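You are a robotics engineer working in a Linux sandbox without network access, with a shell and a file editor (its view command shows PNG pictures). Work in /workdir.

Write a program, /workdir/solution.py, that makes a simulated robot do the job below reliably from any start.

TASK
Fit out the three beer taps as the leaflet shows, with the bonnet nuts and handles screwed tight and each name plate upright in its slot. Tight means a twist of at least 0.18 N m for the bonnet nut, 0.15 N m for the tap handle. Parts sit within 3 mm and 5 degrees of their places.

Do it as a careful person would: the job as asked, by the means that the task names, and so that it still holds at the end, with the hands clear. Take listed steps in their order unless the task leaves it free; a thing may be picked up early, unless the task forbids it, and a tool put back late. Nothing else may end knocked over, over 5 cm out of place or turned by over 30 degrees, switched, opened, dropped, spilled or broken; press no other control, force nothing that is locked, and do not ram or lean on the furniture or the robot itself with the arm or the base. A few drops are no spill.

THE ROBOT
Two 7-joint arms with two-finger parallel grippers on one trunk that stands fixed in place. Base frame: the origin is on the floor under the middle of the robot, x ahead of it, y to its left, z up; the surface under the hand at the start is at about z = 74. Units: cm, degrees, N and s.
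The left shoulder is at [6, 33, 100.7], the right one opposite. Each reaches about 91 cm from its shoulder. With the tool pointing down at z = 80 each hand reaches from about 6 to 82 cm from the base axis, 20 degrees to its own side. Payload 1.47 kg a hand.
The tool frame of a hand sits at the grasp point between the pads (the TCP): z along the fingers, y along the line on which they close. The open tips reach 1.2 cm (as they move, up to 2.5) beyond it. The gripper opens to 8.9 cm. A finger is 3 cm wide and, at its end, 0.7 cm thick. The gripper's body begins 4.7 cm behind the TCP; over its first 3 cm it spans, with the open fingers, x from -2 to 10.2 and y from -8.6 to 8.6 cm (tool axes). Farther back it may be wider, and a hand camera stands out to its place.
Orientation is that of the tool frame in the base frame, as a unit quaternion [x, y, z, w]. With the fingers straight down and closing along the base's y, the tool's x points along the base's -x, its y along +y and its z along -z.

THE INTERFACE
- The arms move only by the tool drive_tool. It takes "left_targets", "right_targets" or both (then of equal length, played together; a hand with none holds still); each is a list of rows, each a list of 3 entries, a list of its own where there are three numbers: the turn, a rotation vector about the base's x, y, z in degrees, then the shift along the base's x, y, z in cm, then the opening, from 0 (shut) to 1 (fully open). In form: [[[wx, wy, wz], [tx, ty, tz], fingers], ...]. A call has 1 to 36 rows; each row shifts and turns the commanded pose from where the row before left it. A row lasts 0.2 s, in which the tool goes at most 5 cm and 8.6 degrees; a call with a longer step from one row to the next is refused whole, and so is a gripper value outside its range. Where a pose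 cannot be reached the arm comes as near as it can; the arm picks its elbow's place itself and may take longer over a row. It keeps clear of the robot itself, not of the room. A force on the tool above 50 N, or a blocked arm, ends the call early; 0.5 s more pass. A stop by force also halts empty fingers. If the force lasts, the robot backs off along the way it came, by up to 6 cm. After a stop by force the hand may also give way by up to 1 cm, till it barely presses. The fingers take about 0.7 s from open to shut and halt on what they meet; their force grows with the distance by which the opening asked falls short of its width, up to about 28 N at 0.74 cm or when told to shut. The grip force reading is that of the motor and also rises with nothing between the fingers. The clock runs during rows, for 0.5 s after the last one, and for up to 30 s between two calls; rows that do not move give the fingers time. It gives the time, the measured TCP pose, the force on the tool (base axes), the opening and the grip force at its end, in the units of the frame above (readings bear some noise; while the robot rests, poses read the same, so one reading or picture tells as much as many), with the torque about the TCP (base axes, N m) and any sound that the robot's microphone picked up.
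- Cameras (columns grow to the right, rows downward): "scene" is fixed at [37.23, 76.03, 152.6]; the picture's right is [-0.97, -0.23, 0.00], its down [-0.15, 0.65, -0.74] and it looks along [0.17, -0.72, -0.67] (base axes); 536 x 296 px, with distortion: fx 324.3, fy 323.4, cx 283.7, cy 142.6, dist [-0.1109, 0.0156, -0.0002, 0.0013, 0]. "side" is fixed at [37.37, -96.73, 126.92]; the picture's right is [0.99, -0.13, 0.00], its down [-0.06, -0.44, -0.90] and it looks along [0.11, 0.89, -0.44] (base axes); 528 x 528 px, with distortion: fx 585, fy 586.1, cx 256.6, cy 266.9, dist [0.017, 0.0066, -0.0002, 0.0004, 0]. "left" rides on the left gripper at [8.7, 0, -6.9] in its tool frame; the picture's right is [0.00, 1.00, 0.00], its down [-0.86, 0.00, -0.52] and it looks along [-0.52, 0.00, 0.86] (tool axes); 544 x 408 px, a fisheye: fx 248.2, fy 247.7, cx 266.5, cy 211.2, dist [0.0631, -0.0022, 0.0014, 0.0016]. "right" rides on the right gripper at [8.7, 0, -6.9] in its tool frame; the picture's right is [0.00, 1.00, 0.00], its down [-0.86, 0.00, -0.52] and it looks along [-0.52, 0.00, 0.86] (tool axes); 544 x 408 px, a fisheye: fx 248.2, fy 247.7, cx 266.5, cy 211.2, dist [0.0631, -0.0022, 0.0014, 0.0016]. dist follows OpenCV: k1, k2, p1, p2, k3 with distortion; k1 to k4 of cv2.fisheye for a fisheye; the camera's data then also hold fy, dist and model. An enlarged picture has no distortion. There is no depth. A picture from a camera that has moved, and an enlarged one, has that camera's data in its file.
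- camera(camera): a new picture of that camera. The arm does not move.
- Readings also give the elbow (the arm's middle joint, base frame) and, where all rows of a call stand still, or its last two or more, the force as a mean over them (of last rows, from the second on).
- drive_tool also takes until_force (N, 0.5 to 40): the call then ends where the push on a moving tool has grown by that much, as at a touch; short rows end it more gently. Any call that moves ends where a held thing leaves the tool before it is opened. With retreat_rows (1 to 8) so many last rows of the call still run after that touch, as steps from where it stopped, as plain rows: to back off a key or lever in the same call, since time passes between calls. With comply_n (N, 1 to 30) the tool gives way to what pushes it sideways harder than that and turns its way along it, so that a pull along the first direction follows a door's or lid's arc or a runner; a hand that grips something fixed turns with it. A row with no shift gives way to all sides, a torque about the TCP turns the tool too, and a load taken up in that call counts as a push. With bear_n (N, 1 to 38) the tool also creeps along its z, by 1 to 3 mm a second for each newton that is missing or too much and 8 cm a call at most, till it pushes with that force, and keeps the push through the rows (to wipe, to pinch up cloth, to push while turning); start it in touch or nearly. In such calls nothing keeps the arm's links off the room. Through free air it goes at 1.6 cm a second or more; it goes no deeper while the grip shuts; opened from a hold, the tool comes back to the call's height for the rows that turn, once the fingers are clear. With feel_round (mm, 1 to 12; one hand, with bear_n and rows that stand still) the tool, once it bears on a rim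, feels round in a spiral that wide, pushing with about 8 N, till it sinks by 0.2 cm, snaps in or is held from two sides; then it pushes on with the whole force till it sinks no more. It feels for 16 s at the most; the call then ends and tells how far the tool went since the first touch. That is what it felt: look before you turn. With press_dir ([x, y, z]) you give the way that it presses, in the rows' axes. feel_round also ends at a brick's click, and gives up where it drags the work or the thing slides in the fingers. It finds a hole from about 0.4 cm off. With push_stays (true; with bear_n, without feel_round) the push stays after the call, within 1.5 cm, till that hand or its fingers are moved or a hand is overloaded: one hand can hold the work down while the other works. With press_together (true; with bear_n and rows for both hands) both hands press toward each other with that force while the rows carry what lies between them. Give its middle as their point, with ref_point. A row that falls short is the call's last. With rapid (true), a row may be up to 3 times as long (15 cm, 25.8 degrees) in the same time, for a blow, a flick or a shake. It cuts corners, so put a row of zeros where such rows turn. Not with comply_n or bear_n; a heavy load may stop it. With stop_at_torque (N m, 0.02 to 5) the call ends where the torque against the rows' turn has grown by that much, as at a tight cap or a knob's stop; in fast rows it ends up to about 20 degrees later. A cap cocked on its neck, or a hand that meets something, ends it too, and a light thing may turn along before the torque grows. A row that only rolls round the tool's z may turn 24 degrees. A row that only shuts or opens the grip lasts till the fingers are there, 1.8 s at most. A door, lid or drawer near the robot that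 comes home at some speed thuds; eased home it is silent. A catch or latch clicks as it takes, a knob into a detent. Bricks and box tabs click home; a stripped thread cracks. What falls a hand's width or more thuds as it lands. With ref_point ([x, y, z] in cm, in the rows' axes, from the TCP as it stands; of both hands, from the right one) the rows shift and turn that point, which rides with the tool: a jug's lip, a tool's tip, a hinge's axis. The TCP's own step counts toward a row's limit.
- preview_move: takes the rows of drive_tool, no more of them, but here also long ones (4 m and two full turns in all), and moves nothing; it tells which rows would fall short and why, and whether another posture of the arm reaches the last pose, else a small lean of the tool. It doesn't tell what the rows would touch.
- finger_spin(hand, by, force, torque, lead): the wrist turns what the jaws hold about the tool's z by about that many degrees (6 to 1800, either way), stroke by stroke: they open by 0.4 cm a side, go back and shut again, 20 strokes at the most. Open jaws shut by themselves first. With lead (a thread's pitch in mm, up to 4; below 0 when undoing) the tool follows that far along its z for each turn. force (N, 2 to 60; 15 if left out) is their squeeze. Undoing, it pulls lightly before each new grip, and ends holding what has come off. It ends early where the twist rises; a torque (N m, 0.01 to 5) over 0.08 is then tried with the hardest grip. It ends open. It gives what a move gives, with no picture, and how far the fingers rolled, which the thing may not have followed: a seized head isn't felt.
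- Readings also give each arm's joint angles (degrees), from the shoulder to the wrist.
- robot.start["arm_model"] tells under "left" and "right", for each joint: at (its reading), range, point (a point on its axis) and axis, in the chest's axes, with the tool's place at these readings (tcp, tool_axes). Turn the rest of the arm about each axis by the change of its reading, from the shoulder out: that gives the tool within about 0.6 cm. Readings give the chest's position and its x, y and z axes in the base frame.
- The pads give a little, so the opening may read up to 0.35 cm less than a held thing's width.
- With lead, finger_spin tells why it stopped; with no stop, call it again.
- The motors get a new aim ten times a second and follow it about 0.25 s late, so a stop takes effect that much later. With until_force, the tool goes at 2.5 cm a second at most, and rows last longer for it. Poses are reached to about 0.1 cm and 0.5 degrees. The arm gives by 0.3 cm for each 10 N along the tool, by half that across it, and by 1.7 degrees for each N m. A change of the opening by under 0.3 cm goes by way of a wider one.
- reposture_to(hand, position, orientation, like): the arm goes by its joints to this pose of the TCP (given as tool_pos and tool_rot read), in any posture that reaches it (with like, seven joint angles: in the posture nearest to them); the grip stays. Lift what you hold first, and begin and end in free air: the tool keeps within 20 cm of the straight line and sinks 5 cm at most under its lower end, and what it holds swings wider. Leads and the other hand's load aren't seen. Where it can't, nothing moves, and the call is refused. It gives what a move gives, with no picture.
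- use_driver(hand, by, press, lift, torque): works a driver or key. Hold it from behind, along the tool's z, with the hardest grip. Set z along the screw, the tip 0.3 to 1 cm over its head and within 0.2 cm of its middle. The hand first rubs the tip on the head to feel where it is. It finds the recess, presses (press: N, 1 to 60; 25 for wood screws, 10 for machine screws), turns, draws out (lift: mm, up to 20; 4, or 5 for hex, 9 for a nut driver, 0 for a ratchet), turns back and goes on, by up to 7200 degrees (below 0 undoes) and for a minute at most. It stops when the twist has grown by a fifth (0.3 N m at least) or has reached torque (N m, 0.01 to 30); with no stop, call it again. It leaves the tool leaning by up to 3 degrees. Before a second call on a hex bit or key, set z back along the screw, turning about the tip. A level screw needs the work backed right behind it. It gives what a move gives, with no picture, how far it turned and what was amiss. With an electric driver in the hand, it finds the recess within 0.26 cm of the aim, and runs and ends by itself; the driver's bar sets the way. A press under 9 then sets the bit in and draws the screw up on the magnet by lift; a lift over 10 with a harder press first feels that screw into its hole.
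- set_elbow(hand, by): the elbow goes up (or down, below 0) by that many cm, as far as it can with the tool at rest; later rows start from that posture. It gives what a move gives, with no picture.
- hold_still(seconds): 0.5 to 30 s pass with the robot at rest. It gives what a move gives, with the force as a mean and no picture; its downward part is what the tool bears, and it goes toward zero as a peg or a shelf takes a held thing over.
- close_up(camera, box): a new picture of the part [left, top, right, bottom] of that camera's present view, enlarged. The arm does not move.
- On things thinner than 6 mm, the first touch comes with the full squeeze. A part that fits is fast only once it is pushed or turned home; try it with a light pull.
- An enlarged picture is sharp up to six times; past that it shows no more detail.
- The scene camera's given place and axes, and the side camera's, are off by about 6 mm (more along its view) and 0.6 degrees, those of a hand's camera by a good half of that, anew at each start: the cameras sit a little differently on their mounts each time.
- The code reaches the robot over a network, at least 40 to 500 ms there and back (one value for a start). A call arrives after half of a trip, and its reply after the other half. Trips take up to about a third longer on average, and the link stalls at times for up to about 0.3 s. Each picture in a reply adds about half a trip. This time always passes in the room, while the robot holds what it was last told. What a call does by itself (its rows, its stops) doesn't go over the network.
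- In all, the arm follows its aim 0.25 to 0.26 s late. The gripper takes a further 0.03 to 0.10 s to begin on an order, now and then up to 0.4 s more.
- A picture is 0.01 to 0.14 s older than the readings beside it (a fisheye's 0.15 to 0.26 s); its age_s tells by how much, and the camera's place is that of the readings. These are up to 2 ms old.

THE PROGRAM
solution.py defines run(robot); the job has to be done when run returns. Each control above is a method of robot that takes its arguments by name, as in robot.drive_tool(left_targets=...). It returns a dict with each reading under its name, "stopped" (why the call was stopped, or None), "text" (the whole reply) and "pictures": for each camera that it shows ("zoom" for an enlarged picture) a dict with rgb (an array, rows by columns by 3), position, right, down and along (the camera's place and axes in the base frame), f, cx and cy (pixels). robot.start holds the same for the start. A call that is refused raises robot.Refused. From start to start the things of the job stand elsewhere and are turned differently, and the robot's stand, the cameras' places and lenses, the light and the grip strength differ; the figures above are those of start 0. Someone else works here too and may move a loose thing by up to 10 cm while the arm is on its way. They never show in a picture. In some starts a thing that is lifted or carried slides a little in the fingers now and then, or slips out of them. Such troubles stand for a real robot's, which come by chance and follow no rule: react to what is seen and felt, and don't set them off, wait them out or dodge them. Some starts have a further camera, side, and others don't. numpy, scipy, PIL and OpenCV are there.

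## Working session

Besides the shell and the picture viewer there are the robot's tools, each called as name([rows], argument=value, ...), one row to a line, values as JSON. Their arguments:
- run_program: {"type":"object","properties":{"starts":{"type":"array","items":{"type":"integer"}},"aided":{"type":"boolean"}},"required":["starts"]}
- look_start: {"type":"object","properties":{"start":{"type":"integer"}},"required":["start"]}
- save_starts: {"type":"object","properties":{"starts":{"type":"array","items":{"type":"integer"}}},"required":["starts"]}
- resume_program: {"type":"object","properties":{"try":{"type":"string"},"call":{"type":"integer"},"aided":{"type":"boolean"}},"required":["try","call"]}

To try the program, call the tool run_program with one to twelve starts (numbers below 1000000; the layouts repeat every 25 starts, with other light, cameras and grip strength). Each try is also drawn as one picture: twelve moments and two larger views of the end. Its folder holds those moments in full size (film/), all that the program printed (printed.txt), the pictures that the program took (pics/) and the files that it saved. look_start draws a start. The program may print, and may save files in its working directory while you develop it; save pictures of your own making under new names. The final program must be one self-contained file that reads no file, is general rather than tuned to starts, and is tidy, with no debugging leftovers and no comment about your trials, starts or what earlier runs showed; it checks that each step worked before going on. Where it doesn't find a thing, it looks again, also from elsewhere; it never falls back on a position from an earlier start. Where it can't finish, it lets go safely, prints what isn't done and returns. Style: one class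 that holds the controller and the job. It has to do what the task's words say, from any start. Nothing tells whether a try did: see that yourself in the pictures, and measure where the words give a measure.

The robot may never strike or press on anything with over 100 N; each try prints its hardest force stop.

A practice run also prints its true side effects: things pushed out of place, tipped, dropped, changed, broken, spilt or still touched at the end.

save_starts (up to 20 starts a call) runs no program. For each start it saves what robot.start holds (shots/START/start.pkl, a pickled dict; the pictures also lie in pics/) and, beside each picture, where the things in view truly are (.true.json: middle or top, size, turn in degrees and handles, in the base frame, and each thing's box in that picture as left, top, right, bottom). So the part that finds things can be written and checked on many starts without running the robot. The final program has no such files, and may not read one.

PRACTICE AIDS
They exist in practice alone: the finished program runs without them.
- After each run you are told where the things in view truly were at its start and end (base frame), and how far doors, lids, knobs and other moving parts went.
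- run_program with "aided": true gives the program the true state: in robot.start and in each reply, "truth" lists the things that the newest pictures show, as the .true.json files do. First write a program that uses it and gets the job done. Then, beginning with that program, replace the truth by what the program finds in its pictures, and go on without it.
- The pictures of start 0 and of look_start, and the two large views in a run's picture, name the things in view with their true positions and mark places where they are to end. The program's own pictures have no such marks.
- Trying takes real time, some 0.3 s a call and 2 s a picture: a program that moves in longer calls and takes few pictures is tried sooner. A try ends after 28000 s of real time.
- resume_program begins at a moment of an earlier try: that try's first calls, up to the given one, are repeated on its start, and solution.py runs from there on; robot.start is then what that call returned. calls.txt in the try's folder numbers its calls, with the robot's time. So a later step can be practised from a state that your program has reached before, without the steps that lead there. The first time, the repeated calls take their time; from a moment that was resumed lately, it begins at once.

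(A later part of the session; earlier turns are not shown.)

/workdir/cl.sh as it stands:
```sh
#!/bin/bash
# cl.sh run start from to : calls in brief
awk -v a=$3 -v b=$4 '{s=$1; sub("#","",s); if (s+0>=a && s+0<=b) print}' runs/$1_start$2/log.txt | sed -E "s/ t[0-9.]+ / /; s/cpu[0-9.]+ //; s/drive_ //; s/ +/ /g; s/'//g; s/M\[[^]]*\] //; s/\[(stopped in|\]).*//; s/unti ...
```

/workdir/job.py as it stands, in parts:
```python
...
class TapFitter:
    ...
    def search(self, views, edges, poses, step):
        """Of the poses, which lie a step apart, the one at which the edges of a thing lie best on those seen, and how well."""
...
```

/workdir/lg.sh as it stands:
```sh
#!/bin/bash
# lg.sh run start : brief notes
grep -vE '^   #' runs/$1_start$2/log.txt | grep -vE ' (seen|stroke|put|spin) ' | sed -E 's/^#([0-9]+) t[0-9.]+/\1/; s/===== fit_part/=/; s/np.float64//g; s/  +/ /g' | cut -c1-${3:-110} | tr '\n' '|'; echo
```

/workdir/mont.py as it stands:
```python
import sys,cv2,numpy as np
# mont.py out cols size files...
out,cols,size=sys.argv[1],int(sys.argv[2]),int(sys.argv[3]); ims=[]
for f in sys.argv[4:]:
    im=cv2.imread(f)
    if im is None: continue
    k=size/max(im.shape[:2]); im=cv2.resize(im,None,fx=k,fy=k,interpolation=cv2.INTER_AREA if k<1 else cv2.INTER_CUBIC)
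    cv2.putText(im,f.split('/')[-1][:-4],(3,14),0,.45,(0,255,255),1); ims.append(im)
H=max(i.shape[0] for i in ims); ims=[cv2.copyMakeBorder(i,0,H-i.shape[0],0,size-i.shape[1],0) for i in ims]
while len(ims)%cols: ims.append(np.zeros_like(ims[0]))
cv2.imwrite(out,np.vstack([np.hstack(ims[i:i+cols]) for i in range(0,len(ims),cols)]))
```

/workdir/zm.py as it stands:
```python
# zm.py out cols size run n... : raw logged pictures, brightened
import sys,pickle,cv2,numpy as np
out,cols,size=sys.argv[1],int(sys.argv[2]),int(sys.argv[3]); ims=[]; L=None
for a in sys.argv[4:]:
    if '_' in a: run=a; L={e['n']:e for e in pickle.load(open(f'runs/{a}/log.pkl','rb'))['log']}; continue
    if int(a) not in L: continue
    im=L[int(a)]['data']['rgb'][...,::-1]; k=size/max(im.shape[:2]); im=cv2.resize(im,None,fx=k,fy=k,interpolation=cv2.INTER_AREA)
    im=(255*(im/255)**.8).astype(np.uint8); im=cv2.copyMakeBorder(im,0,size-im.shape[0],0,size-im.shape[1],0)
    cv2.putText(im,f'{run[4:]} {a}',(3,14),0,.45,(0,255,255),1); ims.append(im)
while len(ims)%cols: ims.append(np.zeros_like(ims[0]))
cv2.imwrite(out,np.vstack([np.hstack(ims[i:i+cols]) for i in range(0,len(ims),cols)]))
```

```bash
cd /workdir && d=runs/028_start65/ov; python3 mont.py m.png 3 480 $d/0460* $d/0469* $d/0471* $d/0475* $d/0487* $d/0493*
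```

```text
(no output)
```

View /workdir/m.png

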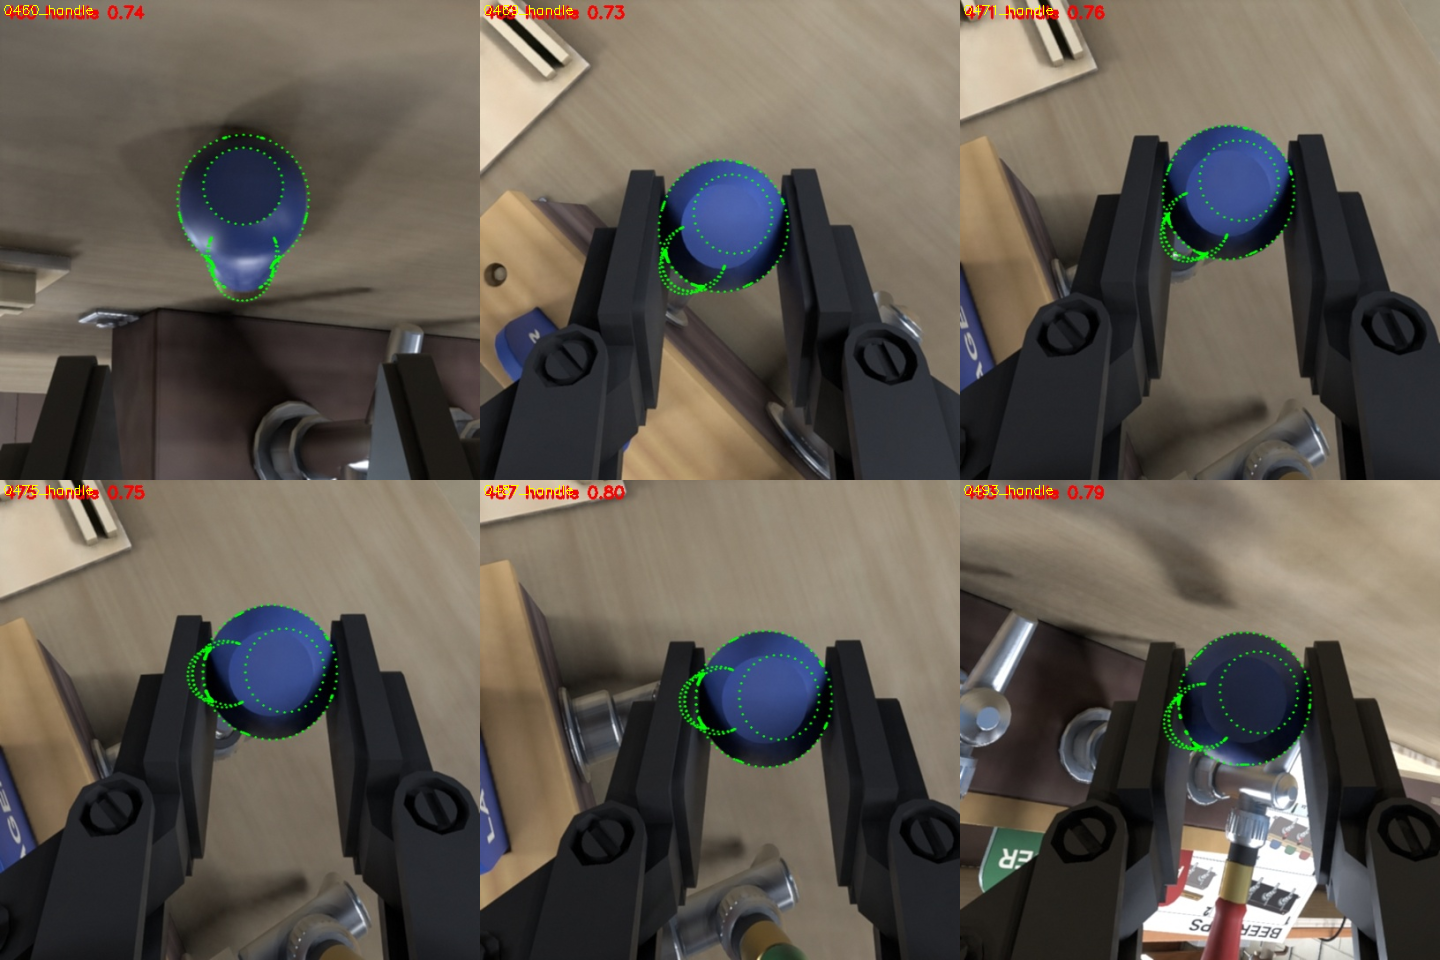

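```bash
cd /workdir && ./cl.sh 028 65 630 700 170 | grep -v REFUSED | tail -42; cat runs/028_start65/printed.txt
```

```text
 #630 l rows8 {uf: 15} rel[-6.86 -8.9 23.84] z[-0.5 -0.48 -0.72] op2.75 F[-0.7, 0.4, 0.4] j[ 5 56 36 46 14 97 -85] 
 #631 l rows3 rel[-6.83 -8.78 23.8 ] z[-0.51 -0.47 -0.72] op2.75 F[-0.6, 0.0, -1.4] j[ 6 57 35 44 13 98 -85] 
#632 seen handle held 0.74 moved [-0.01 0.03 0. ] [ 0.1 0.05 -0.1 ] true None
 #633 l rows1 {uf: 6} rel[-6.71 -8.83 23.78] z[-0.51 -0.48 -0.72] op2.75 F[0.2, -0.3, -0.4] j[ 6 57 35 44 13 98 -85] 
 #634 l rows12 {uf: 4} rel[-6.66 -8.79 20.34] z[-0.51 -0.48 -0.72] op2.75 F[-0.4, -0.5, 0.6] j[ 5 57 35 50 13 93 -88] 
#634 put handle [ 0.16 0.01 -0.66]
 #635 l rows7 {uf: 15} rel[-6.58 -8.78 23.78] z[-0.51 -0.48 -0.72] op2.75 F[1.0, 0.1, -0.2] j[ 6 57 35 44 13 98 -85] 
#635 SETBACK the handle did not go home
 #636 l rows4 {uf: 12} rel[-6.59 -8.76 27.72] z[-0.51 -0.48 -0.72] op2.75 F[0.6, 0.5, -1.2] j[ 12 64 36 22 12 110 -80] 
 #637 l rows4 rel[-10.36 -8.32 34.04] z[-0.51 -0.47 -0.72] op2.75 F[0.0, -0.2, -0.9] j[ 4 48 38 45 16 105 -78] 
 #638 repost l rows0 rel[-18.74 -5.08 31.96] z[ 0.58 0.34 -0.74] op2.75 F[-0.3, 1.2, -0.7] j[ 53 1 3 110 -45 72 -58] 
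 #639 l rows8 rel[-26.95 -5.15 6.27] z[ 0.58 0.34 -0.74] op2.75 F[-0.2, -0.1, -0.1] j[ 58 17 3 130 -59 53 -21] 
#640 seen handle held 0.76 moved [-0.29 0.69 1.1 ] [ 8.42 -3.85 4.88] true None
 #641 l rows4 rel[-26.69 -5.05 6.46] z[ 0.49 0.29 -0.82] op2.75 F[-0.2, 0.3, -0.4] j[ 54 15 4 132 -53 46 -35] 
#642 seen handle held 0.77 moved [ 0.16 -0.67 -1.2 ] [-8.96 4.72 -3.72] true None
 #643 l rows4 rel[-26.99 -5.09 6.27] z[ 0.59 0.34 -0.74] op2.75 F[-0.3, -0.1, -0.4] j[ 58 18 4 130 -60 53 -21] 
#644 seen handle held 0.77 moved [ 0.01 0.06 -0.02] [0.04 0.09 0.08] true None
 #645 l rows1 {uf: 6} rel[-27.01 -5.24 6.25] z[ 0.59 0.34 -0.74] op2.75 F[-0.1, -0.3, -0.2] j[ 58 18 4 130 -59 53 -21] 
 #646 l rows12 {uf: 3} rel[-27.02 -5.29 3.21] z[ 0.59 0.35 -0.73] op2.7 F[0.1, -0.2, 0.3] j[ 59 23 3 129 -62 52 -17] SR 12 : the force on the tool changed by as much as w
 #647 l rows1 rel[-27.04 -5.27 3.33] z[ 0.59 0.35 -0.73] op3.88 F[0.6, -0.4, 3.0] j[ 59 23 3 129 -62 52 -17] 
 #648 l rows4 rel[-30.01 -6.92 6.82] z[ 0.59 0.35 -0.73] op3.88 F[0.5, -1.0, -0.2] j[ 61 18 6 129 -56 58 -20] 
 #649 l rows14 rel[-20.41 2.54 11.49] z[-0.26 -0.36 -0.9 ] op3.88 F[-0.5, -0.5, -0.3] j[ 25 11 -3 124 32 56 -75] 
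 #652 l rows7 rel[-26.61 4.26 9.93] z[ 0.32 -0.51 -0.8 ] op3.88 F[0.1, 0.2, -0.2] j[ 35 -9 4 156 102 12 -144] 
#654 seen handle 0.99 moved [-1.44 1.07 -0.17] [25.18 19. 12.72] true None
#654 seen handle 0.99 moved [-1.44 1.07 -0.17] [25.18 19. 12.72] true None
 #655 l rows36 rel[-29.9 -8.32 8.02] z[ 0.51 0.45 -0.73] op3.88 F[-0.4, -0.8, -0.5] j[ 83 52 -17 83 152 -67 115] 
 #656 l rows4 rel[-29.99 -9.08 7.95] z[ 0.5 0.5 -0.71] op3.88 F[0.4, 0.3, 0.0] j[ 84 57 -20 76 156 -71 127] 
#657 seen handle 0.80 moved [ 0.01 -0.08 0.05] [-0.17 0.17 -0. ] true None
 #658 l rows5 {uf: 6} rel[-28.87 -8.09 6.31] z[ 0.5 0.5 -0.7] op3.88 F[-0.2, -0.5, -0.6] j[ 84 59 -22 77 157 -68 127] 
 #659 l rows9 {uf: 6} rel[-26.77 -6.06 3.36] z[ 0.5 0.5 -0.71] op3.88 F[-0.3, -0.6, 0.0] j[ 82 60 -22 80 156 -63 128] 
 #660 l rows1 {uf: 6} rel[-26.63 -5.8 3.13] z[ 0.5 0.5 -0.7] op3.88 F[0.5, -0.1, -0.9] j[ 82 61 -22 81 156 -62 128] 
 #661 l rows1 rel[-26.64 -5.81 3.15] z[ 0.5 0.5 -0.7] op2.77 F[0.3, -0.4, -0.1] j[ 82 61 -23 81 156 -62 128] 
 #662 l rows4 {uf: 12} rel[-26.59 -5.82 7.1 ] z[ 0.5 0.5 -0.7] op2.77 F[-0.5, 0.6, -0.4] j[ 82 56 -23 82 154 -65 126] 
 #663 l rows8 rel[-26.67 -5.65 34.09] z[ 0.5 0.5 -0.7] op2.77 F[0.7, -0.6, -1.1] j[ 76 37 -20 62 148 -94 105] 
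 #670 l rows3 rel[-26.67 -5.66 34.06] z[ 0.5 0.5 -0.7] op2.77 F[-0.2, -0.7, -1.0] j[ 76 37 -20 62 148 -94 105] 
 #677 l rows3 rel[-26.67 -5.66 34.06] z[ 0.5 0.5 -0.7] op2.77 F[0.3, 0.7, 0.3] j[ 76 37 -20 62 148 -94 105] 
 #684 l rows3 rel[-26.67 -5.66 34.06] z[ 0.5 0.5 -0.7] op2.77 F[0.0, 0.1, -0.3] j[ 76 37 -20 62 148 -94 105] 
 #691 l rows3 rel[-26.67 -5.66 34.06] z[ 0.5 0.5 -0.7] op2.77 F[-0.1, 0.4, -1.0] j[ 76 37 -20 62 148 -94 105] 
#697 SETBACK no free way for the left arm
 #698 l rows4 {uf: 12} rel[-26.67 -5.72 37.2 ] z[ 0.51 0.5 -0.71] op2.77 F[0.7, -0.6, -1.1] j[ 89 48 -62 52 176 -95 84] [left hand out of reach, approached as far as the 
 #699 l rows13 rel[-26.45 4.13 6.35] z[ 0.61 0.36 -0.7 ] op2.77 F[-0.9, -0.1, 0.0] j[106 45 -46 120 155 -35 120] 
#700 seen handle held 0.78 moved [ 0.78 -0.87 3.01] [ 0.89 -18.6 -8.86] true None
Not done: the handle of the blue tap (no free way for the left arm).
```

```bash
cd /workdir && ./lg.sh 028 73 100 | cut -c1-2200; echo; ./cl.sh 028 73 36 75 170; grep -A22 -E '^(== ?)?(start|layout)? ?23\b' lay.txt | head -30; head -5 lay.txt
```

```text
38 free collar [ 3.8 -5.1 0.54]|44 SETBACK there is no way to take the collar|44 free collar [ 3.28 -4.87 0.93]|44 SETBACK there is no way to take the collar|44 free collar [ 3.28 -4.87 0.93]|44 SETBACK there is no way to take the collar|44 free nut [ 5.9 -5.4 1. ]|56 SETBACK the fingers met something beside the nut|56 free nut [ 5.12 -5.14 1.01]|76 = rail None|90 free handle [-9. 17. 4.75]|111 free handle [-7.5 7.5 4.75]|131 = plate green|140 SETBACK the plate slipped out|159 free plate [ -7.03 -18.54 0.3 ]|170 SETBACK the plate slipped out|197 SETBACK the plate slipped out|213 free plate [ -5.64 -17.98 0.31]|219 touch True [ 0.06 0.08 -0.38] [-11.26 6.5 0. ] [ 4.58 -2.57 2.77] [ 0.05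 0.2 -0.98]|231 free plate [-15.97 -11.89 0.26]|266 = plate blue|287 = plate red|304 = washer red|319 = washer green|335 = washer blue|350 = nut red|401 = nut green|451 = nut blue|512 = collar red|530 = collar green|545 = collar blue|545 free collar [ 3.28 -4.87 0.93]|545 SETBACK there is no way to take the collar|545 free collar [ 3.28 -4.87 0.93]|545 SETBACK there is no way to take the collar|545 free collar [ 3.28 -4.87 0.93]|545 SETBACK there is no way to take the collar|545 free collar [ 3.28 -4.87 0.93]|545 SETBACK there is no way to take the collar|545 free collar [ 3.28 -4.87 0.93]|545 SETBACK there is no way to take the collar|545 = handle red|586 = handle green|

 #36 l rows15 rel[-7.72 13.98 25.97] z[ 0.29 -0.29 -0.91] op8.89 F[-0.2, 0.3, 0.2] j[ 53 -7 -54 122 16 46 76] 
#38 free collar [ 3.8 -5.1 0.54]
 #39 l rows7 rel[ 2.55 -0.51 16.59] z[ 0.08 -0.25 -0.97] op8.89 F[0.2, 0.2, -0.3] j[ 43 37 -41 87 42 63 70] 
 #42 l rows9 rel[ 1.39 -11.17 16.1 ] z[ 0.17 0.39 -0.91] op8.89 F[-0.9, 0.2, -0.1] j[ 58 55 -47 62 12 75 71] 
#44 seen collar 0.65 moved [0.02 0.15 0.93] [-122.7 9.43 122.7 ] true None
#44 seen collar 0.65 moved [0.02 0.15 0.93] [-122.7 9.43 122.7 ] true None
#44 SETBACK there is no way to take the collar
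#44 free collar [ 3.28 -4.87 0.93]
#44 SETBACK there is no way to take the collar
#44 free collar [ 3.28 -4.87 0.93]
#44 SETBACK there is no way to take the collar
#44 free nut [ 5.9 -5.4 1. ]
 #45 l rows31 rel[ 9.37 -0.02 7.64] z[-0.14 -0.48 -0.87] op8.89 F[-0.1, -0.6, -0.3] j[ 1 68 10 40 20 79 -149] 
 #48 l rows12 rel[ 5.18 -5.51 18.31] z[ 0.02 -0.04 -1. ] op8.89 F[0.4, -1.2, -0.6] j[ 23 45 -8 60 8 74 -99] 
#50 seen nut 0.89 moved [-0.78 0.26 0.01] [ 0.02 -0. -0. ] true None
#50 seen nut 0.89 moved [-0.78 0.26 0.01] [ 0.02 -0. -0. ] true None
 #51 l rows14 rel[ 5.55 -5.21 9.75] z[ 0.01 0.01 -1. ] op3.78 F[-0.1, 0.3, -0.4] j[ 18 50 2 65 -2 65 -160] 
#52 seen nut 0.00 moved [-1.3 -1.3 0. ] [0. 0. 0.] true None
 #53 l rows5 {uf: 6} rel[ 5.66 -5.03 7.38] z[ 0. 0. -1.] op3.78 F[-0.4, 0.0, -0.4] j[ 18 52 2 65 -2 63 -160] 
 #54 l rows9 {uf: 6} rel[ 5.69 -5.13 3.44] z[ 0. 0. -1.] op3.78 F[2.8, -0.2, 1.7] j[ 18 55 2 66 -2 59 -160] 
 #55 l rows2 {uf: 6} rel[ 5.6 -5.12 3.23] z[-0.01 0. -1. ] op3.78 F[1.9, -1.4, -1.7] j[ 18 56 2 64 -2 60 -160] SR 2 : the force on the tool changed by as much as was aske
 #56 l rows14 {uf: 15} rel[ 5.63 -5.12 10.04] z[ 0.01 -0.01 -1. ] op3.78 F[0.2, 0.3, -0.4] j[ 17 49 3 65 -2 65 -160] 
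#56 SETBACK the fingers met something beside the nut
#56 free nut [ 5.12 -5.14 1.01]
 #57 l rows36 rel[ 6. -0.46 17.47] z[-0.05 -0.23 -0.97] op3.78 F[0.3, 0.1, 0.0] j[ 28 48 -32 61 37 80 79] 
 #58 l rows4 rel[ 5.99 -0.28 17.5 ] z[-0.06 -0.24 -0.97] op3.78 F[0.1, 0.1, -1.0] j[ 28 49 -33 60 39 81 94] 
 #61 l rows15 rel[ 5.48 -5.02 18.28] z[ 0.02 -0.01 -1. ] op3.78 F[0.1, -0.2, 0.2] j[ 32 48 -24 57 18 77 11] 
#63 seen nut 0.97 moved [-0.01 -0.06 0.07] [-0.01 -0.01 0. ] true None
#63 seen nut 0.97 moved [-0.01 -0.06 0.07] [-0.01 -0.01 0. ] true None
 #64 l rows4 rel[ 5.96 -5.29 9.94] z[ 0. 0. -1.] op3.78 F[-0.1, -0.9, 0.1] j[ 33 54 -25 61 21 69 10] 
#65 seen nut 0.93 moved [0.01 0.01 0.01] [ 0. -0.01 -0.01] true None
 #66 l rows6 {uf: 6} rel[ 6.06 -5.13 7.32] z[ 0. 0. -1.] op3.78 F[0.2, 0.1, -0.5] j[ 33 56 -24 62 22 66 9] 
 #67 l rows8 {uf: 6} rel[ 6.08 -5.2 3.52] z[-0. -0. -1.] op3.78 F[0.3, -0.2, 1.2] j[ 32 59 -23 63 22 63 9] 
 #68 l rows2 {uf: 6} rel[ 6.06 -5.18 2.9 ] z[-0.01 -0. -1. ] op3.78 F[-0.9, 0.2, 0.3] j[ 32 59 -23 63 22 62 9] 
 #69 l rows1 rel[ 6.04 -5.21 2.98] z[ 0. 0. -1.] op2.74 F[0.4, -0.2, 0.4] j[ 32 59 -23 64 22 61 9] 
 #70 l rows4 {uf: 12} rel[ 6.05 -5.19 7. ] z[-0. -0. -1.] op2.74 F[-0.9, 0.2, -0.1] j[ 32 56 -23 62 21 66 9] 
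 #71 l rows17 rel[-16.16 -20.9 5.69] z[-0. -0. -1.] op2.74 F[0.5, 0.1, -0.7] j[ 62 33 -23 103 17 47 30] 
#72 seen nut held 0.88 moved [ 0.05 -0.02 -0.02] [-0.2 0.4 -0. ] true None
 #73 l rows1 {uf: 6} rel[-16.16 -20.93 5.82] z[-0. -0. -1.] op2.74 F[-1.0, 0.3, -0.1] j[ 62 33 -23 103 17 47 30] 
 #74 l rows13 {uf: 3} rel[-16.12 -20.9 2.97] z[-0. -0. -1.] op2.74 F[0.0, -0.2, -0.1] j[ 61 36 -21 104 18 44 30] SR 12 : the force on the tool changed by as much as was a
 #75 l rows1 rel[-16.12 -20.9 2.96] z[-0. -0. -1.] op3.84 F[1.3, 0.6, 0.7] j[ 61 36 -21 104 18 44 30] 
== 23 ['scene', 'right', 'left', 'side'] [41.95, 19.58, 107.76] [37.28, -11.98, 112.82] [0.01, 0.01, 100.69] [-16.11  96.37 124.07]
    ball washer (35.4, 27.5, 74.4) [1.7, 1.6, 0.8] -139.0 0 [74.0, 74.8] 
    ball washer (36.6, 44.9, 74.4) [1.7, 1.6, 0.8] -86.0 0 [74.0, 74.8] 
    ball washer (51.1, 57.7, 74.4) [1.7, 1.6, 0.8] 161.0 0 [74.0, 74.8] 
    bonnet nut (35.5, 8.4, 75.0) [2.7, 2.7, 2.0] -23.0 0 [74.0, 76.0] 
    bonnet nut (82.8, -25.6, 75.0) [2.7, 2.7, 2.0] 54.0 0 [74.0, 76.0] 
    lever collar (36.1, 20.2, 74.5) [1.9, 1.8, 1.1] -1.0 0 [74.0, 75.1] 
    lever collar (38.1, 40.9, 74.5) [1.9, 1.8, 1.1] 56.0 0 [74.0, 75.1] 
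    lever collar (38.4, 55.1, 74.5) [1.9, 1.8, 1.1] -144.0 0 [74.0, 75.1] 
    name plate (57.0, -11.0, 77.6) [6.0, 0.5, 6.0] -90.0 0 [74.6, 80.6] 
    name plate (62.0, -16.0, 77.6) [6.0, 0.5, 6.0] -90.0 0 [74.6, 80.6] 
    name plate (67.0, -21.0, 77.6) [6.0, 0.5, 6.0] -90.0 0 [74.6, 80.6] 
    slotted oak rail (43.1, 18.4, 74.8) [34.8, 5.4, 1.6] -91.0 0 [74.0, 75.6] 
    tap handle (55.9, 33.3, 78.7) [2.8, 2.8, 9.5] -177.0 0 [74.0, 83.5] 
    tap handle (57.4, 23.5, 78.7) [2.8, 2.8, 9.5] 34.0 0 [74.0, 83.5] 
    tap handle (77.0, 16.4, 78.7) [2.8, 2.8, 9.5] 170.0 0 [74.0, 83.5] 
== 24 ['scene', 'right', 'left', 'side'] [37.85, 10.06, 109.7] [34.46, -18.63, 114.31] [-0.0, -0.01, 100.68] [123.07  16.69 160.12]
    ball washer (44.7, 36.1, 74.4) [1.7, 1.6, 0.8] -5.0 0 [74.0, 74.8] 
    ball washer (57.4, 14.6, 74.4) [1.7, 1.6, 0.8] -26.0 0 [74.0, 74.8] 
    ball washer (58.5, 40.0, 74.4) [1.7, 1.6, 0.8] -95.0 0 [74.0, 74.8] 
    bonnet nut (52.5, -44.5, 75.0) [2.7, 2.7, 2.0] 31.0 0 [74.0, 76.0] 
    bonnet nut (59.1, -12.5, 75.0) [2.7, 2.7, 2.0] 154.0 0 [74.0, 76.0] 
    bonnet nut (82.1, -29.4, 75.0) [2.7, 2.7, 2.0] -41.0 0 [74.0, 76.0] 
== 0 ['scene', 'right', 'left', 'side'] [37.55, 11.12, 109.76] [40.08, -23.16, 103.82] [-0.0, 0.0, 100.69] [ 37.23  76.03 152.6 ]
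    ball washer (50.5, 1.0, 74.4) [1.7, 1.6, 0.8] -127.0 0 [74.0, 74.8] 
    ball washer (53.8, -11.1, 74.4) [1.7, 1.6, 0.8] -88.0 0 [74.0, 74.8] 
    ball washer (55.6, 20.5, 74.4) [1.7, 1.6, 0.8] 121.0 0 [74.0, 74.8] 
    bonnet nut (36.6, 3.0, 75.0) [2.7, 2.7, 2.0] 18.0 0 [74.0, 76.0] 
```

```bash
cd /workdir && d=runs/028_start73/ov; python3 zm.py m1.png 3 480 028_start73 41 44 50; python3 mont.py m2.png 3 480 $d/0044* $d/0050* $d/0063*; python3 -c "
import cv2,numpy as np
cv2.imwrite('m.png',np.vstack([cv2.imread('m1.png'),cv2.imread('m2.png')]))"
```

```text
(no output)
```

View /workdir/m.png

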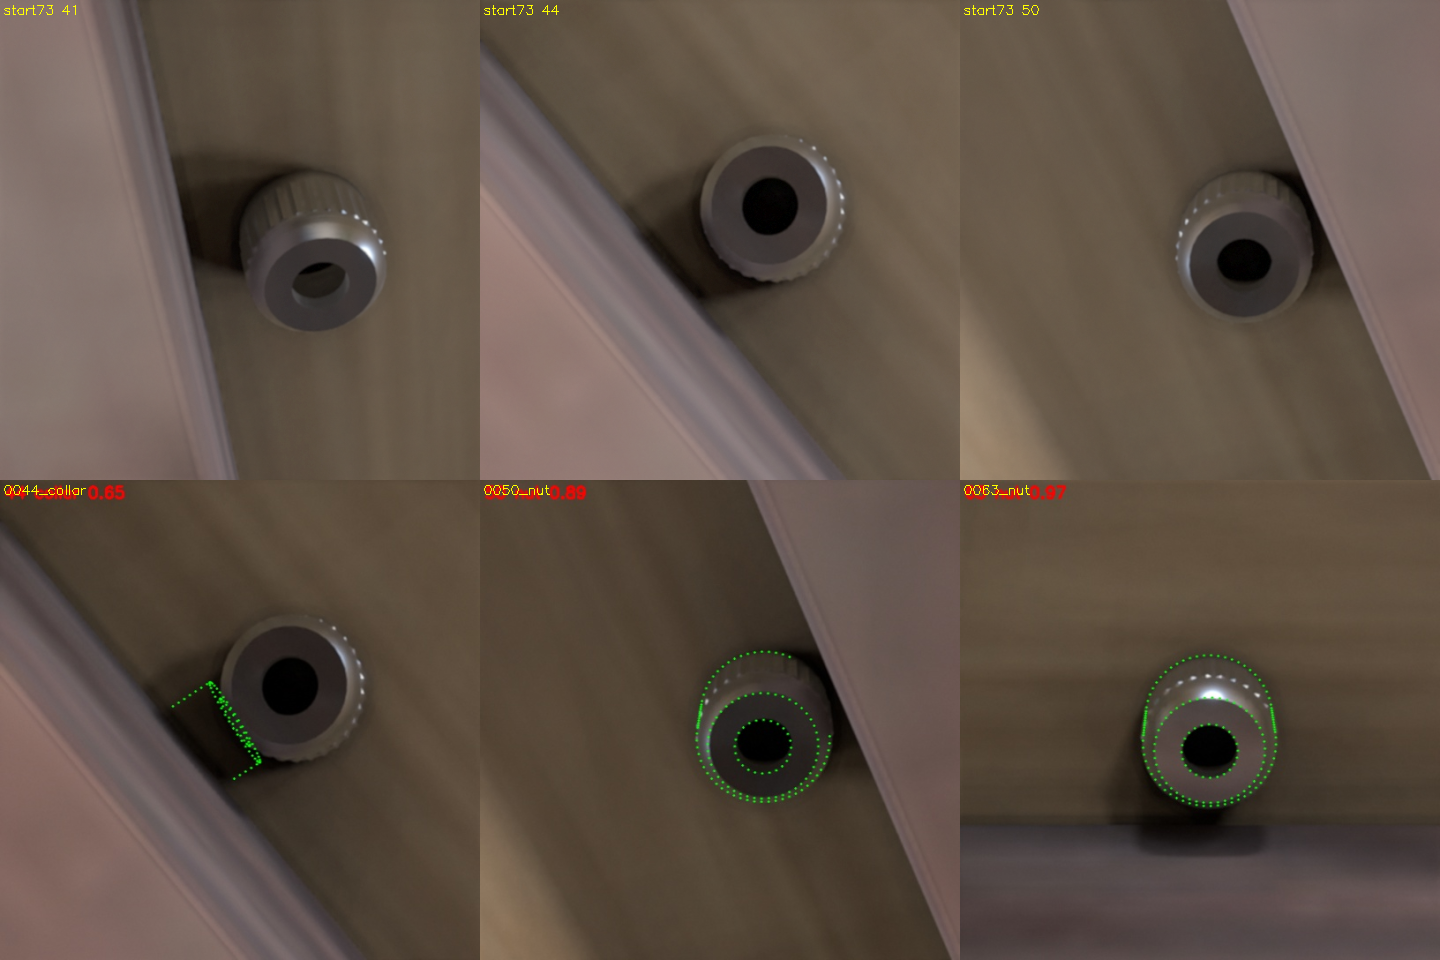

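```bash
cd /workdir && cat st.py; python3 st.py 028 2>&1 | head -30
```

```text
import re,glob,sys,numpy as np,collections
S=collections.defaultdict(list)
for f in sorted(glob.glob(f'runs/{sys.argv[1]}_*/log.txt')):
    L=[l for l in open(f) if not l.startswith('   #')]
    for a,l,b in zip(L,L[1:],L[2:]+['']):
        m=re.match(r'#(\d+) t\S+ seen (\w+) (held)? ([\d.]+) moved \[(.*?)\]',l)
        if not m: continue
        kind=m[2]; sh=float(m[4]); mv=np.array(m[5].split(),float)
        tag='held' if m[3] else 'seated' if ' put ' in a or ' spin ' in a or 'TESTED' in a else 'table'
        S[kind,tag].append((sh,f[14:-8]+'#'+m[1],round(float(np.linalg.norm(mv)),2)))
for k in sorted(S):
    if k[1]!='table':
        v=sorted(S[k]); print(k,len(v),'med',v[len(v)//2][0],'low',' '.join(f'{a}({b})' for a,b,c in v[:5]),'| maxmove',sorted(c for a,b,c in v)[-3:])
('collar', 'held') 36 med 0.98 low 0.88(59#433) 0.89(70#387) 0.92(50#390) 0.92(59#398) 0.92(73#540) | maxmove [0.2, 0.2, 0.24]
('collar', 'seated') 35 med 0.87 low 0.6(67#398) 0.66(58#393) 0.78(56#374) 0.78(59#438) 0.79(52#381) | maxmove [0.28, 0.34, 0.42]
('handle', 'held') 85 med 0.96 low 0.62(58#69) 0.63(58#72) 0.69(65#515) 0.72(65#538) 0.73(65#469) | maxmove [2.56, 2.58, 3.23]
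('handle', 'seated') 68 med 0.95 low 0.84(73#560) 0.85(61#386) 0.87(61#430) 0.87(67#471) 0.89(54#569) | maxmove [0.25, 0.25, 0.26]
('nut', 'held') 41 med 0.96 low 0.87(59#241) 0.88(73#72) 0.9(65#177) 0.9(73#468) 0.91(65#231) | maxmove [0.29, 0.3, 0.51]
('nut', 'seated') 75 med 0.94 low 0.83(67#348) 0.85(73#476) 0.86(52#301) 0.86(59#283) 0.86(65#181) | maxmove [0.34, 0.35, 0.42]
('plate', 'held') 40 med 0.99 low 0.89(73#243) 0.94(73#280) 0.96(65#118) 0.96(73#282) 0.97(50#101) | maxmove [0.55, 0.58, 0.69]
('plate', 'seated') 36 med 0.99 low 0.7(65#122) 0.96(54#103) 0.96(70#127) 0.96(73#287) 0.97(67#176) | maxmove [0.21, 0.23, 0.25]
('rail', 'held') 12 med 1.0 low 0.96(70#49) 0.97(58#49) 0.97(73#85) 0.98(52#48) 0.99(67#66) | maxmove [0.1, 0.14, 0.17]
('rail', 'seated') 12 med 1.0 low 0.94(71#54) 0.95(67#71) 0.97(52#53) 0.99(73#90) 1.0(50#55) | maxmove [0.17, 0.21, 0.22]
('washer', 'held') 42 med 0.91 low 0.84(54#122) 0.86(58#185) 0.86(59#225) 0.87(52#158) 0.87(56#112) | maxmove [0.37, 1.79, 1.92]
('washer', 'seated') 35 med 0.98 low 0.95(61#136) 0.95(65#137) 0.95(71#150) 0.96(54#132) 0.96(61#163) | maxmove [0.22, 0.22, 0.26]
```

```bash
cd /workdir && ./cl.sh 028 50 255 282 175 | cut -c1-175; echo; ./cl.sh 028 50 340 368 175 | grep -E 'spin|stroke|SETB|seen|finger|=='
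```

```text
 #255 r rows14 rel[-7.92 0.02 11.07] z[ 0. -0.01 -1. ] op3.79 F[-0.2, -0.2, 0.1] j[-121 -38 148 88 22 60 -142] 
 #256 r rows1 rel[-7.92 0.01 11.06] z[ 0. -0.01 -1. ] op2.66 F[0.6, -1.5, 2.8] j[-121 -38 148 88 22 60 -142] 
 #257 r rows14 {stop_at_torque: 0.12} rel[-7.85 -0.05 10.92] z[ 0. -0.01 -1. ] op2.65 F[4.0, -2.8, 0.4] j[-99 -65 104 85 62 80 142] 
#257 stroke 1526 False
 #258 r rows1 rel[-7.85 -0.04 10.92] z[ 0. -0.01 -1. ] op3.79 F[0.8, 0.1, 0.4] j[-99 -65 104 85 62 80 142] 
 #259 r rows14 rel[-7.98 0.03 10.87] z[ 0. -0.01 -1. ] op3.79 F[0.3, 0.2, -0.1] j[-120 -39 146 88 23 60 -143] 
 #260 r rows1 {uf: 6} rel[-7.94 0.03 11.03] z[ 0. -0. -1.] op3.79 F[0.7, 0.0, -0.3] j[-120 -39 146 89 24 60 -144] 
 #261 r rows1 rel[-7.94 -0.02 11.04] z[-0. -0. -1.] op2.68 F[-2.9, -2.2, 2.1] j[-120 -39 146 89 24 60 -143] 
 #262 r rows14 {stop_at_torque: 0.12} rel[-7.89 -0.09 10.92] z[-0.01 -0. -1. ] op2.63 F[0.3, -3.0, 0.7] j[-99 -65 103 85 63 81 143] 
#262 stroke 1831 False
 #263 r rows1 rel[-7.86 0.09 10.91] z[-0.01 -0. -1. ] op3.81 F[0.4, 0.5, -0.5] j[-99 -65 103 84 63 81 143] 
 #264 r rows14 rel[-7.92 0.07 10.92] z[-0. -0.01 -1. ] op3.81 F[0.1, -0.1, -0.6] j[-120 -39 146 88 24 60 -143] 
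 #265 r rows1 rel[-7.88 -0. 10.91] z[-0. -0.01 -1. ] op2.7 F[-0.9, -2.4, 2.7] j[-120 -39 146 88 24 60 -143] 
 #266 r rows12 {stop_at_torque: 0.12} rel[-7.83 -0.09 10.83] z[-0. -0.01 -1. ] op2.61 F[2.2, -2.2, 0.4] j[-99 -62 106 85 60 78 106] 
#266 stroke 2096 False
 #267 r rows1 rel[-7.89 0.03 10.75] z[-0. -0.01 -1. ] op3.8 F[-0.1, 0.5, -0.7] j[-99 -62 106 85 60 78 105] 
 #268 r rows12 rel[-7.94 0.14 10.71] z[ 0. -0.01 -1. ] op3.8 F[0.6, 0.2, -0.6] j[-120 -39 146 89 24 60 -144] 
 #269 r rows1 {uf: 6} rel[-7.89 0.03 10.9 ] z[-0.01 -0. -1. ] op3.8 F[-0.9, 0.0, 0.7] j[-120 -39 146 88 24 60 -144] 
 #270 finger r rows0 {by: 360, force: 15, torque: 0.28, lead: 1.08} rel[-7.82 -0.01 10.88] z[-0. -0. -1.] op4.05 F[-0.3, 1.0, -0.7] j[-98 -70 98 84 68 84 136] [fingers rolled:
#270 spin None 360.0 4
 #271 finger r rows0 {by: 360, force: 15, torque: 0.28, lead: 1.08} rel[-7.87 -0.11 10.84] z[-0. 0. -1.] op4.18 F[-1.1, -0.2, -0.4] j[-98 -68 100 85 67 83 136] [fingers rolled
#271 spin None 360.0 3
 #272 finger r rows0 {by: 360, force: 15, torque: 0.28, lead: 1.08} rel[-7.8 0.04 10.84] z[ 0. 0.01 -1. ] op4.18 F[0.1, -0.5, 0.2] j[-98 -66 102 85 65 81 106] [fingers rolled:
#272 spin None 360.0 4
 #273 finger r rows0 {by: 360, force: 15, torque: 0.28, lead: 1.08} rel[-7.82 -0.04 10.88] z[ 0.01 0.02 -1. ] op4.18 F[0.3, 0.4, -0.5] j[-98 -66 102 86 66 80 106] [fingers rol
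#273 spin None 360.0 3
 #274 finger r rows0 {by: 360, force: 15, torque: 0.28, lead: 1.08} rel[-7.84 0.1 10.96] z[ 0.01 0.02 -1. ] op4.18 F[0.0, -0.3, 0.3] j[-98 -66 102 86 66 80 106] [fingers rolle
#274 spin None 360.0 3
 #275 r rows4 rel[-7.98 0.04 15.97] z[ 0.01 0.02 -1. ] op4.18 F[0.1, -0.3, -0.2] j[-98 -62 98 84 62 85 107] 
#276 seen nut 0.98 moved [ 0.02 -0.06 0.04] [0.33 0.19 0. ] true None
#276 SETBACK the nut does not get tight
 #277 r rows3 rel[-7.88 -0.01 15.49] z[ 0. -0. -1.] op3.76 F[-0.1, 1.3, -0.2] j[-98 -63 99 83 62 85 103] 
 #278 r rows12 rel[-7.83 -0.05 15.48] z[ 0. 0. -1.] op3.76 F[-0.3, 0.3, -0.3] j[-113 -39 135 86 29 67 -146] 
 #279 r rows9 {uf: 6} rel[-7.93 0.09 10.98] z[-0. -0.01 -1. ] op3.76 F[0.3, 0.7, 0.2] j[-114 -42 137 88 31 63 -148] 
 #280 finger r rows0 {by: 360, force: 15, torque: 0.28, lead: 1.08} rel[-7.74 0.02 11.13] z[ 0.01 -0. -1. ] op4.16 F[0.4, 0.2, 0.3] j[-100 -60 109 86 57 76 19] [fingers rolled
#280 spin None 360.0 4
 #281 finger r rows0 {by: 360, force: 15, torque: 0.28, lead: 1.08} rel[-7.81 -0.04 11.13] z[-0. -0.01 -1. ] op4.21 F[-0.8, 0.6, 0.3] j[-98 -68 100 84 66 83 125] the twist at 
#281 spin the twist at the wrist rose to the torque asked for 107.0 4
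 #282 r rows4 rel[-7.81 -0.01 16.15] z[-0. -0.01 -1. ] op4.21 F[0.6, 0.1, -0.1] j[-99 -64 97 81 63 88 126] 

 #343 finger r rows0 {by: 360, force: 15, torque: 0.28, lead: 1.08} rel[-7.72 -9.79 10.86] z[ 0. 0. -1.] op4.04 F[0.1, -0.6, -0.5] j[ 43 27 -20 103 11 52 169] [fingers rolled:
#343 spin None 360.0 4
 #344 finger r rows0 {by: 360, force: 15, torque: 0.28, lead: 1.08} rel[ -7.82 -10.05 10.85] z[ 0.01 0.01 -1. ] op4.13 F[-0.1, 0.2, -0.4] j[ 45 26 -23 104 13 51 167] [fingers 
#344 spin None 360.0 3
 #345 finger r rows0 {by: 360, force: 15, torque: 0.28, lead: 1.08} rel[ -7.82 -10.04 10.81] z[ 0. -0. -1.] op4.13 F[0.1, 0.4, 0.2] j[ 46 27 -23 104 13 52 168] [fingers rolled
#345 spin None 360.0 3
 #346 finger r rows0 {by: 360, force: 15, torque: 0.28, lead: 1.08} rel[ -7.79 -10.02 10.76] z[ 0.01 0.01 -1. ] op4.13 F[-0.3, 0.8, -0.3] j[ 45 26 -22 105 12 51 168] [fingers 
#346 spin None 360.0 5
 #347 finger r rows0 {by: 360, force: 15, torque: 0.28, lead: 1.08} rel[ -7.82 -10.11 10.66] z[ 0.01 0.01 -1. ] op4.13 F[0.0, 0.2, 0.3] j[ 36 25 -12 105 7 50 112] [fingers rol
#347 spin None 360.0 6
#349 seen nut 0.97 moved [ 0.02 -0.07 -0.3 ] [ 0.24 -0.87 -0. ] true None
#349 SETBACK the nut does not get tight
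 #353 finger r rows0 {by: 360, force: 15, torque: 0.28, lead: 1.08} rel[ -7.83 -10.09 11.05] z[-0. 0. -1.] op4.08 F[0.0, 0.1, 0.9] j[ 24 25 1 104 0 51 23] [fingers rolled: 360
#353 spin None 360.0 3
 #354 finger r rows0 {by: 360, force: 15, torque: 0.28, lead: 1.08} rel[ -7.87 -10.04 10.96] z[ 0. -0. -1.] op4.08 F[0.3, 0.2, -0.8] j[ 33 25 -9 104 5 51 20] [fingers rolled: 
#354 spin None 360.0 4
 #355 finger r rows0 {by: 360, force: 15, torque: 0.28, lead: 1.08} rel[ -7.83 -10.03 10.93] z[ 0. -0.01 -1. ] op4.08 F[0.2, 0.9, 1.2] j[ 36 25 -12 104 6 52 20] [fingers rolle
#355 spin None 360.0 7
 #356 finger r rows0 {by: 360, force: 15, torque: 0.28, lead: 1.08} rel[ -7.84 -10.22 11.02] z[-0. -0.01 -1. ] op4.08 F[0.4, 0.1, 0.3] j[ 42 26 -19 104 10 52 136] [fingers rol
#356 spin None 360.0 6
 #357 finger r rows0 {by: 360, force: 15, torque: 0.28, lead: 1.08} rel[ -7.77 -10.06 10.98] z[-0. -0.01 -1. ] op4.08 F[0.8, 0.5, 0.4] j[ 35 26 -11 104 6 52 79] [fingers rolle
#357 spin None 360.0 4
#359 seen nut 0.96 moved [-0.03 -0.08 -0.16] [-0.39 0.29 -0. ] true None
#359 SETBACK the nut does not get tight
 #363 finger r rows0 {by: 360, force: 15, torque: 0.28, lead: 1.08} rel[ -7.79 -10.06 11.04] z[-0.01 -0. -1. ] op4.09 F[-0.6, 0.9, 0.0] j[ 26 25 -1 104 1 52 21] [fingers rolle
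#363 spin None 360.0 3
 #364 finger r rows0 {by: 360, force: 15, torque: 0.28, lead: 1.08} rel[ -7.78 -10. 10.97] z[-0. -0. -1.] op4.09 F[-0.5, 0.1, -1.1] j[ 27 25 -2 104 1 51 -4] the twist at the w
#364 spin the twist at the wrist rose to the torque asked for 212.0 5
#366 seen nut 0.89 moved [ 0.06 -0.01 0.08] [ 0.49 -0.14 -0. ] true None
#366 ===== fit_part collar red
```

```bash
cd /workdir && cat > tight.py <<'E'
import re,glob,sys
for f in sorted(glob.glob(f'runs/{sys.argv[1]}_*/log.txt')):
    out=[];cur=None
    for l in open(f):
        m=re.search(r'===== fit_part (nut|handle)',l)
        if m: cur=[m[1][0],0,'',[]]; out.append(cur)
        elif '=====' in l: cur=None
        m=re.search(r'stroke (\d+) (\w+)',l)
        if m and cur and not l.startswith('  '): cur[1]=int(m[1]); cur[2]='S' if m[2]=='True' else ''
        m=re.search(r' spin (.*) ([-\d.]+) (\d+)$',l)
        if m and cur and not l.startswith('  '): cur[3].append(f"{float(m[2]):.0f}/{m[3]}"+('' if 'asked' in m[1] else '?' if m[1]=='None' else '!'))
    print(f[9:-8],' | '.join(f"{k}{t}{s}+{'+'.join(sp)}" for k,t,s,sp in out))
E
python3 tight.py 028; grep -E '^   #(25[67]|27[0-4]|28[01]|34[3-7]) ' runs/028_start50/log.txt | sed -E 's/.*(op[0-9.]+ F.*M\[[^]]*\]).*j\[[^]]*\](.*)/\1 \2/' | cut -c1-260; grep -n -E '^ *(270|271|281)\b' runs/028_start50/calls.txt | cut -c1-400
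```

```text
start50 n2096+360/7?+360/3?+360/5?+360/4?+191/6 | n2096+360/4?+360/3?+360/4?+360/3?+360/3?+360/4?+107/4 | n2096+360/4?+360/3?+360/3?+360/5?+360/6?+360/3?+360/4?+360/7?+360/6?+360/4?+360/3?+212/5 | h1376+87/3 | h1376+112/3 | h1376+152/4
start52 n2096+87/3 | n2096+112/3 | n2097+88/3 | h1376+88/3 | h1376+87/3 | h1376+87/3
start54 n2096+294/6 | n2097+87/3 | n2096+360/3?+240/5 | h1376+111/4 | h1377+112/3 | h1376+112/3
start56 n2096+88/3 | n2096+87/4 | n2097+88/3 | h1376+94/3 | h1376+88/3 | h1376+87/3
start58 n2096+87/4 | n2096+87/3 | n2096+87/3 | h1377+94/3 | h1376+88/3 | h1376+87/3
start59 n2096+88/3 | n2096+88/3 | n2096+112/3 | h1376+88/3 | h1377+88/3 | h1377+88/3
start61 n2096+113/3 | n2096+88/3 | n2096+87/3 | h1376+88/3 | h1377+88/3 | h1376+87/3
start65 n2096+112/3 | n2097+88/3 | n2096+88/3 | h1376+88/3 | h1376+88/3 | h0+
start67 n2096+113/3 | n2096+88/3 | n2096+133/3 | h1376+88/3 | h1376+88/3 | h1376+88/3
start70 n2096+112/3 | n2096+95/3 | n2096+88/3 | h1376+88/3 | h1376+88/3 | h1377+87/3
start71 n2096+87/4 | n2096+88/3 | n2068+360/4?+21/2 | h1376+94/3 | h1376+87/3 | h1376+87/3
start73 n2096+360/4?+0/2 | n2096+95/3 | n2096+87/3 | h1376+88/3 | h1377+88/3
op2.66 F[0.6, -1.5, 2.8] M[0.0, 0.02, -0.01]   []
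op2.65 F[4.0, -2.8, 0.4] M[0.03, -0.06, -0.01]   []
op4.05 F[-0.3, 1.0, -0.7] M[0.02, -0.02, 0.01]   ['fingers rolled: 360.0', 'strokes: 4']
op4.18 F[-1.1, -0.2, -0.4] M[0.01, 0.0, 0.01]   ['fingers rolled: 360.0', 'strokes: 3']
op4.18 F[0.1, -0.5, 0.2] M[-0.02, 0.01, -0.02]   ['fingers rolled: 360.0', 'strokes: 4']
op4.18 F[0.3, 0.4, -0.5] M[-0.02, 0.03, 0.01]   ['fingers rolled: 360.0', 'strokes: 3']
op4.18 F[0.0, -0.3, 0.3] M[0.02, -0.01, -0.01]   ['fingers rolled: 360.0', 'strokes: 3']
op4.16 F[0.4, 0.2, 0.3] M[-0.01, 0.0, -0.02]   ['fingers rolled: 360.0', 'strokes: 4']
op4.21 F[-0.8, 0.6, 0.3] M[-0.02, -0.01, 0.01]  the twist at the wrist rose to the torque asked for ['fingers rolled: 107.0', 'strokes: 4', 'stopped: the twist at the wrist rose to the torque asked for']
op4.04 F[0.1, -0.6, -0.5] M[-0.03, -0.01, 0.0]   ['fingers rolled: 360.0', 'strokes: 4']
op4.13 F[-0.1, 0.2, -0.4] M[0.01, -0.01, 0.01]   ['fingers rolled: 360.0', 'strokes: 3']
op4.13 F[0.1, 0.4, 0.2] M[0.0, 0.05, 0.03]   ['fingers rolled: 360.0', 'strokes: 3']
op4.13 F[-0.3, 0.8, -0.3] M[0.01, 0.0, 0.04]   ['fingers rolled: 360.0', 'strokes: 5']
op4.13 F[0.0, 0.2, 0.3] M[0.03, 0.01, -0.02]   ['fingers rolled: 360.0', 'strokes: 6']
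270:270 761.1 s finger_spin
271:271 792.0 s finger_spin
281:281 955.2 s finger_spin
```

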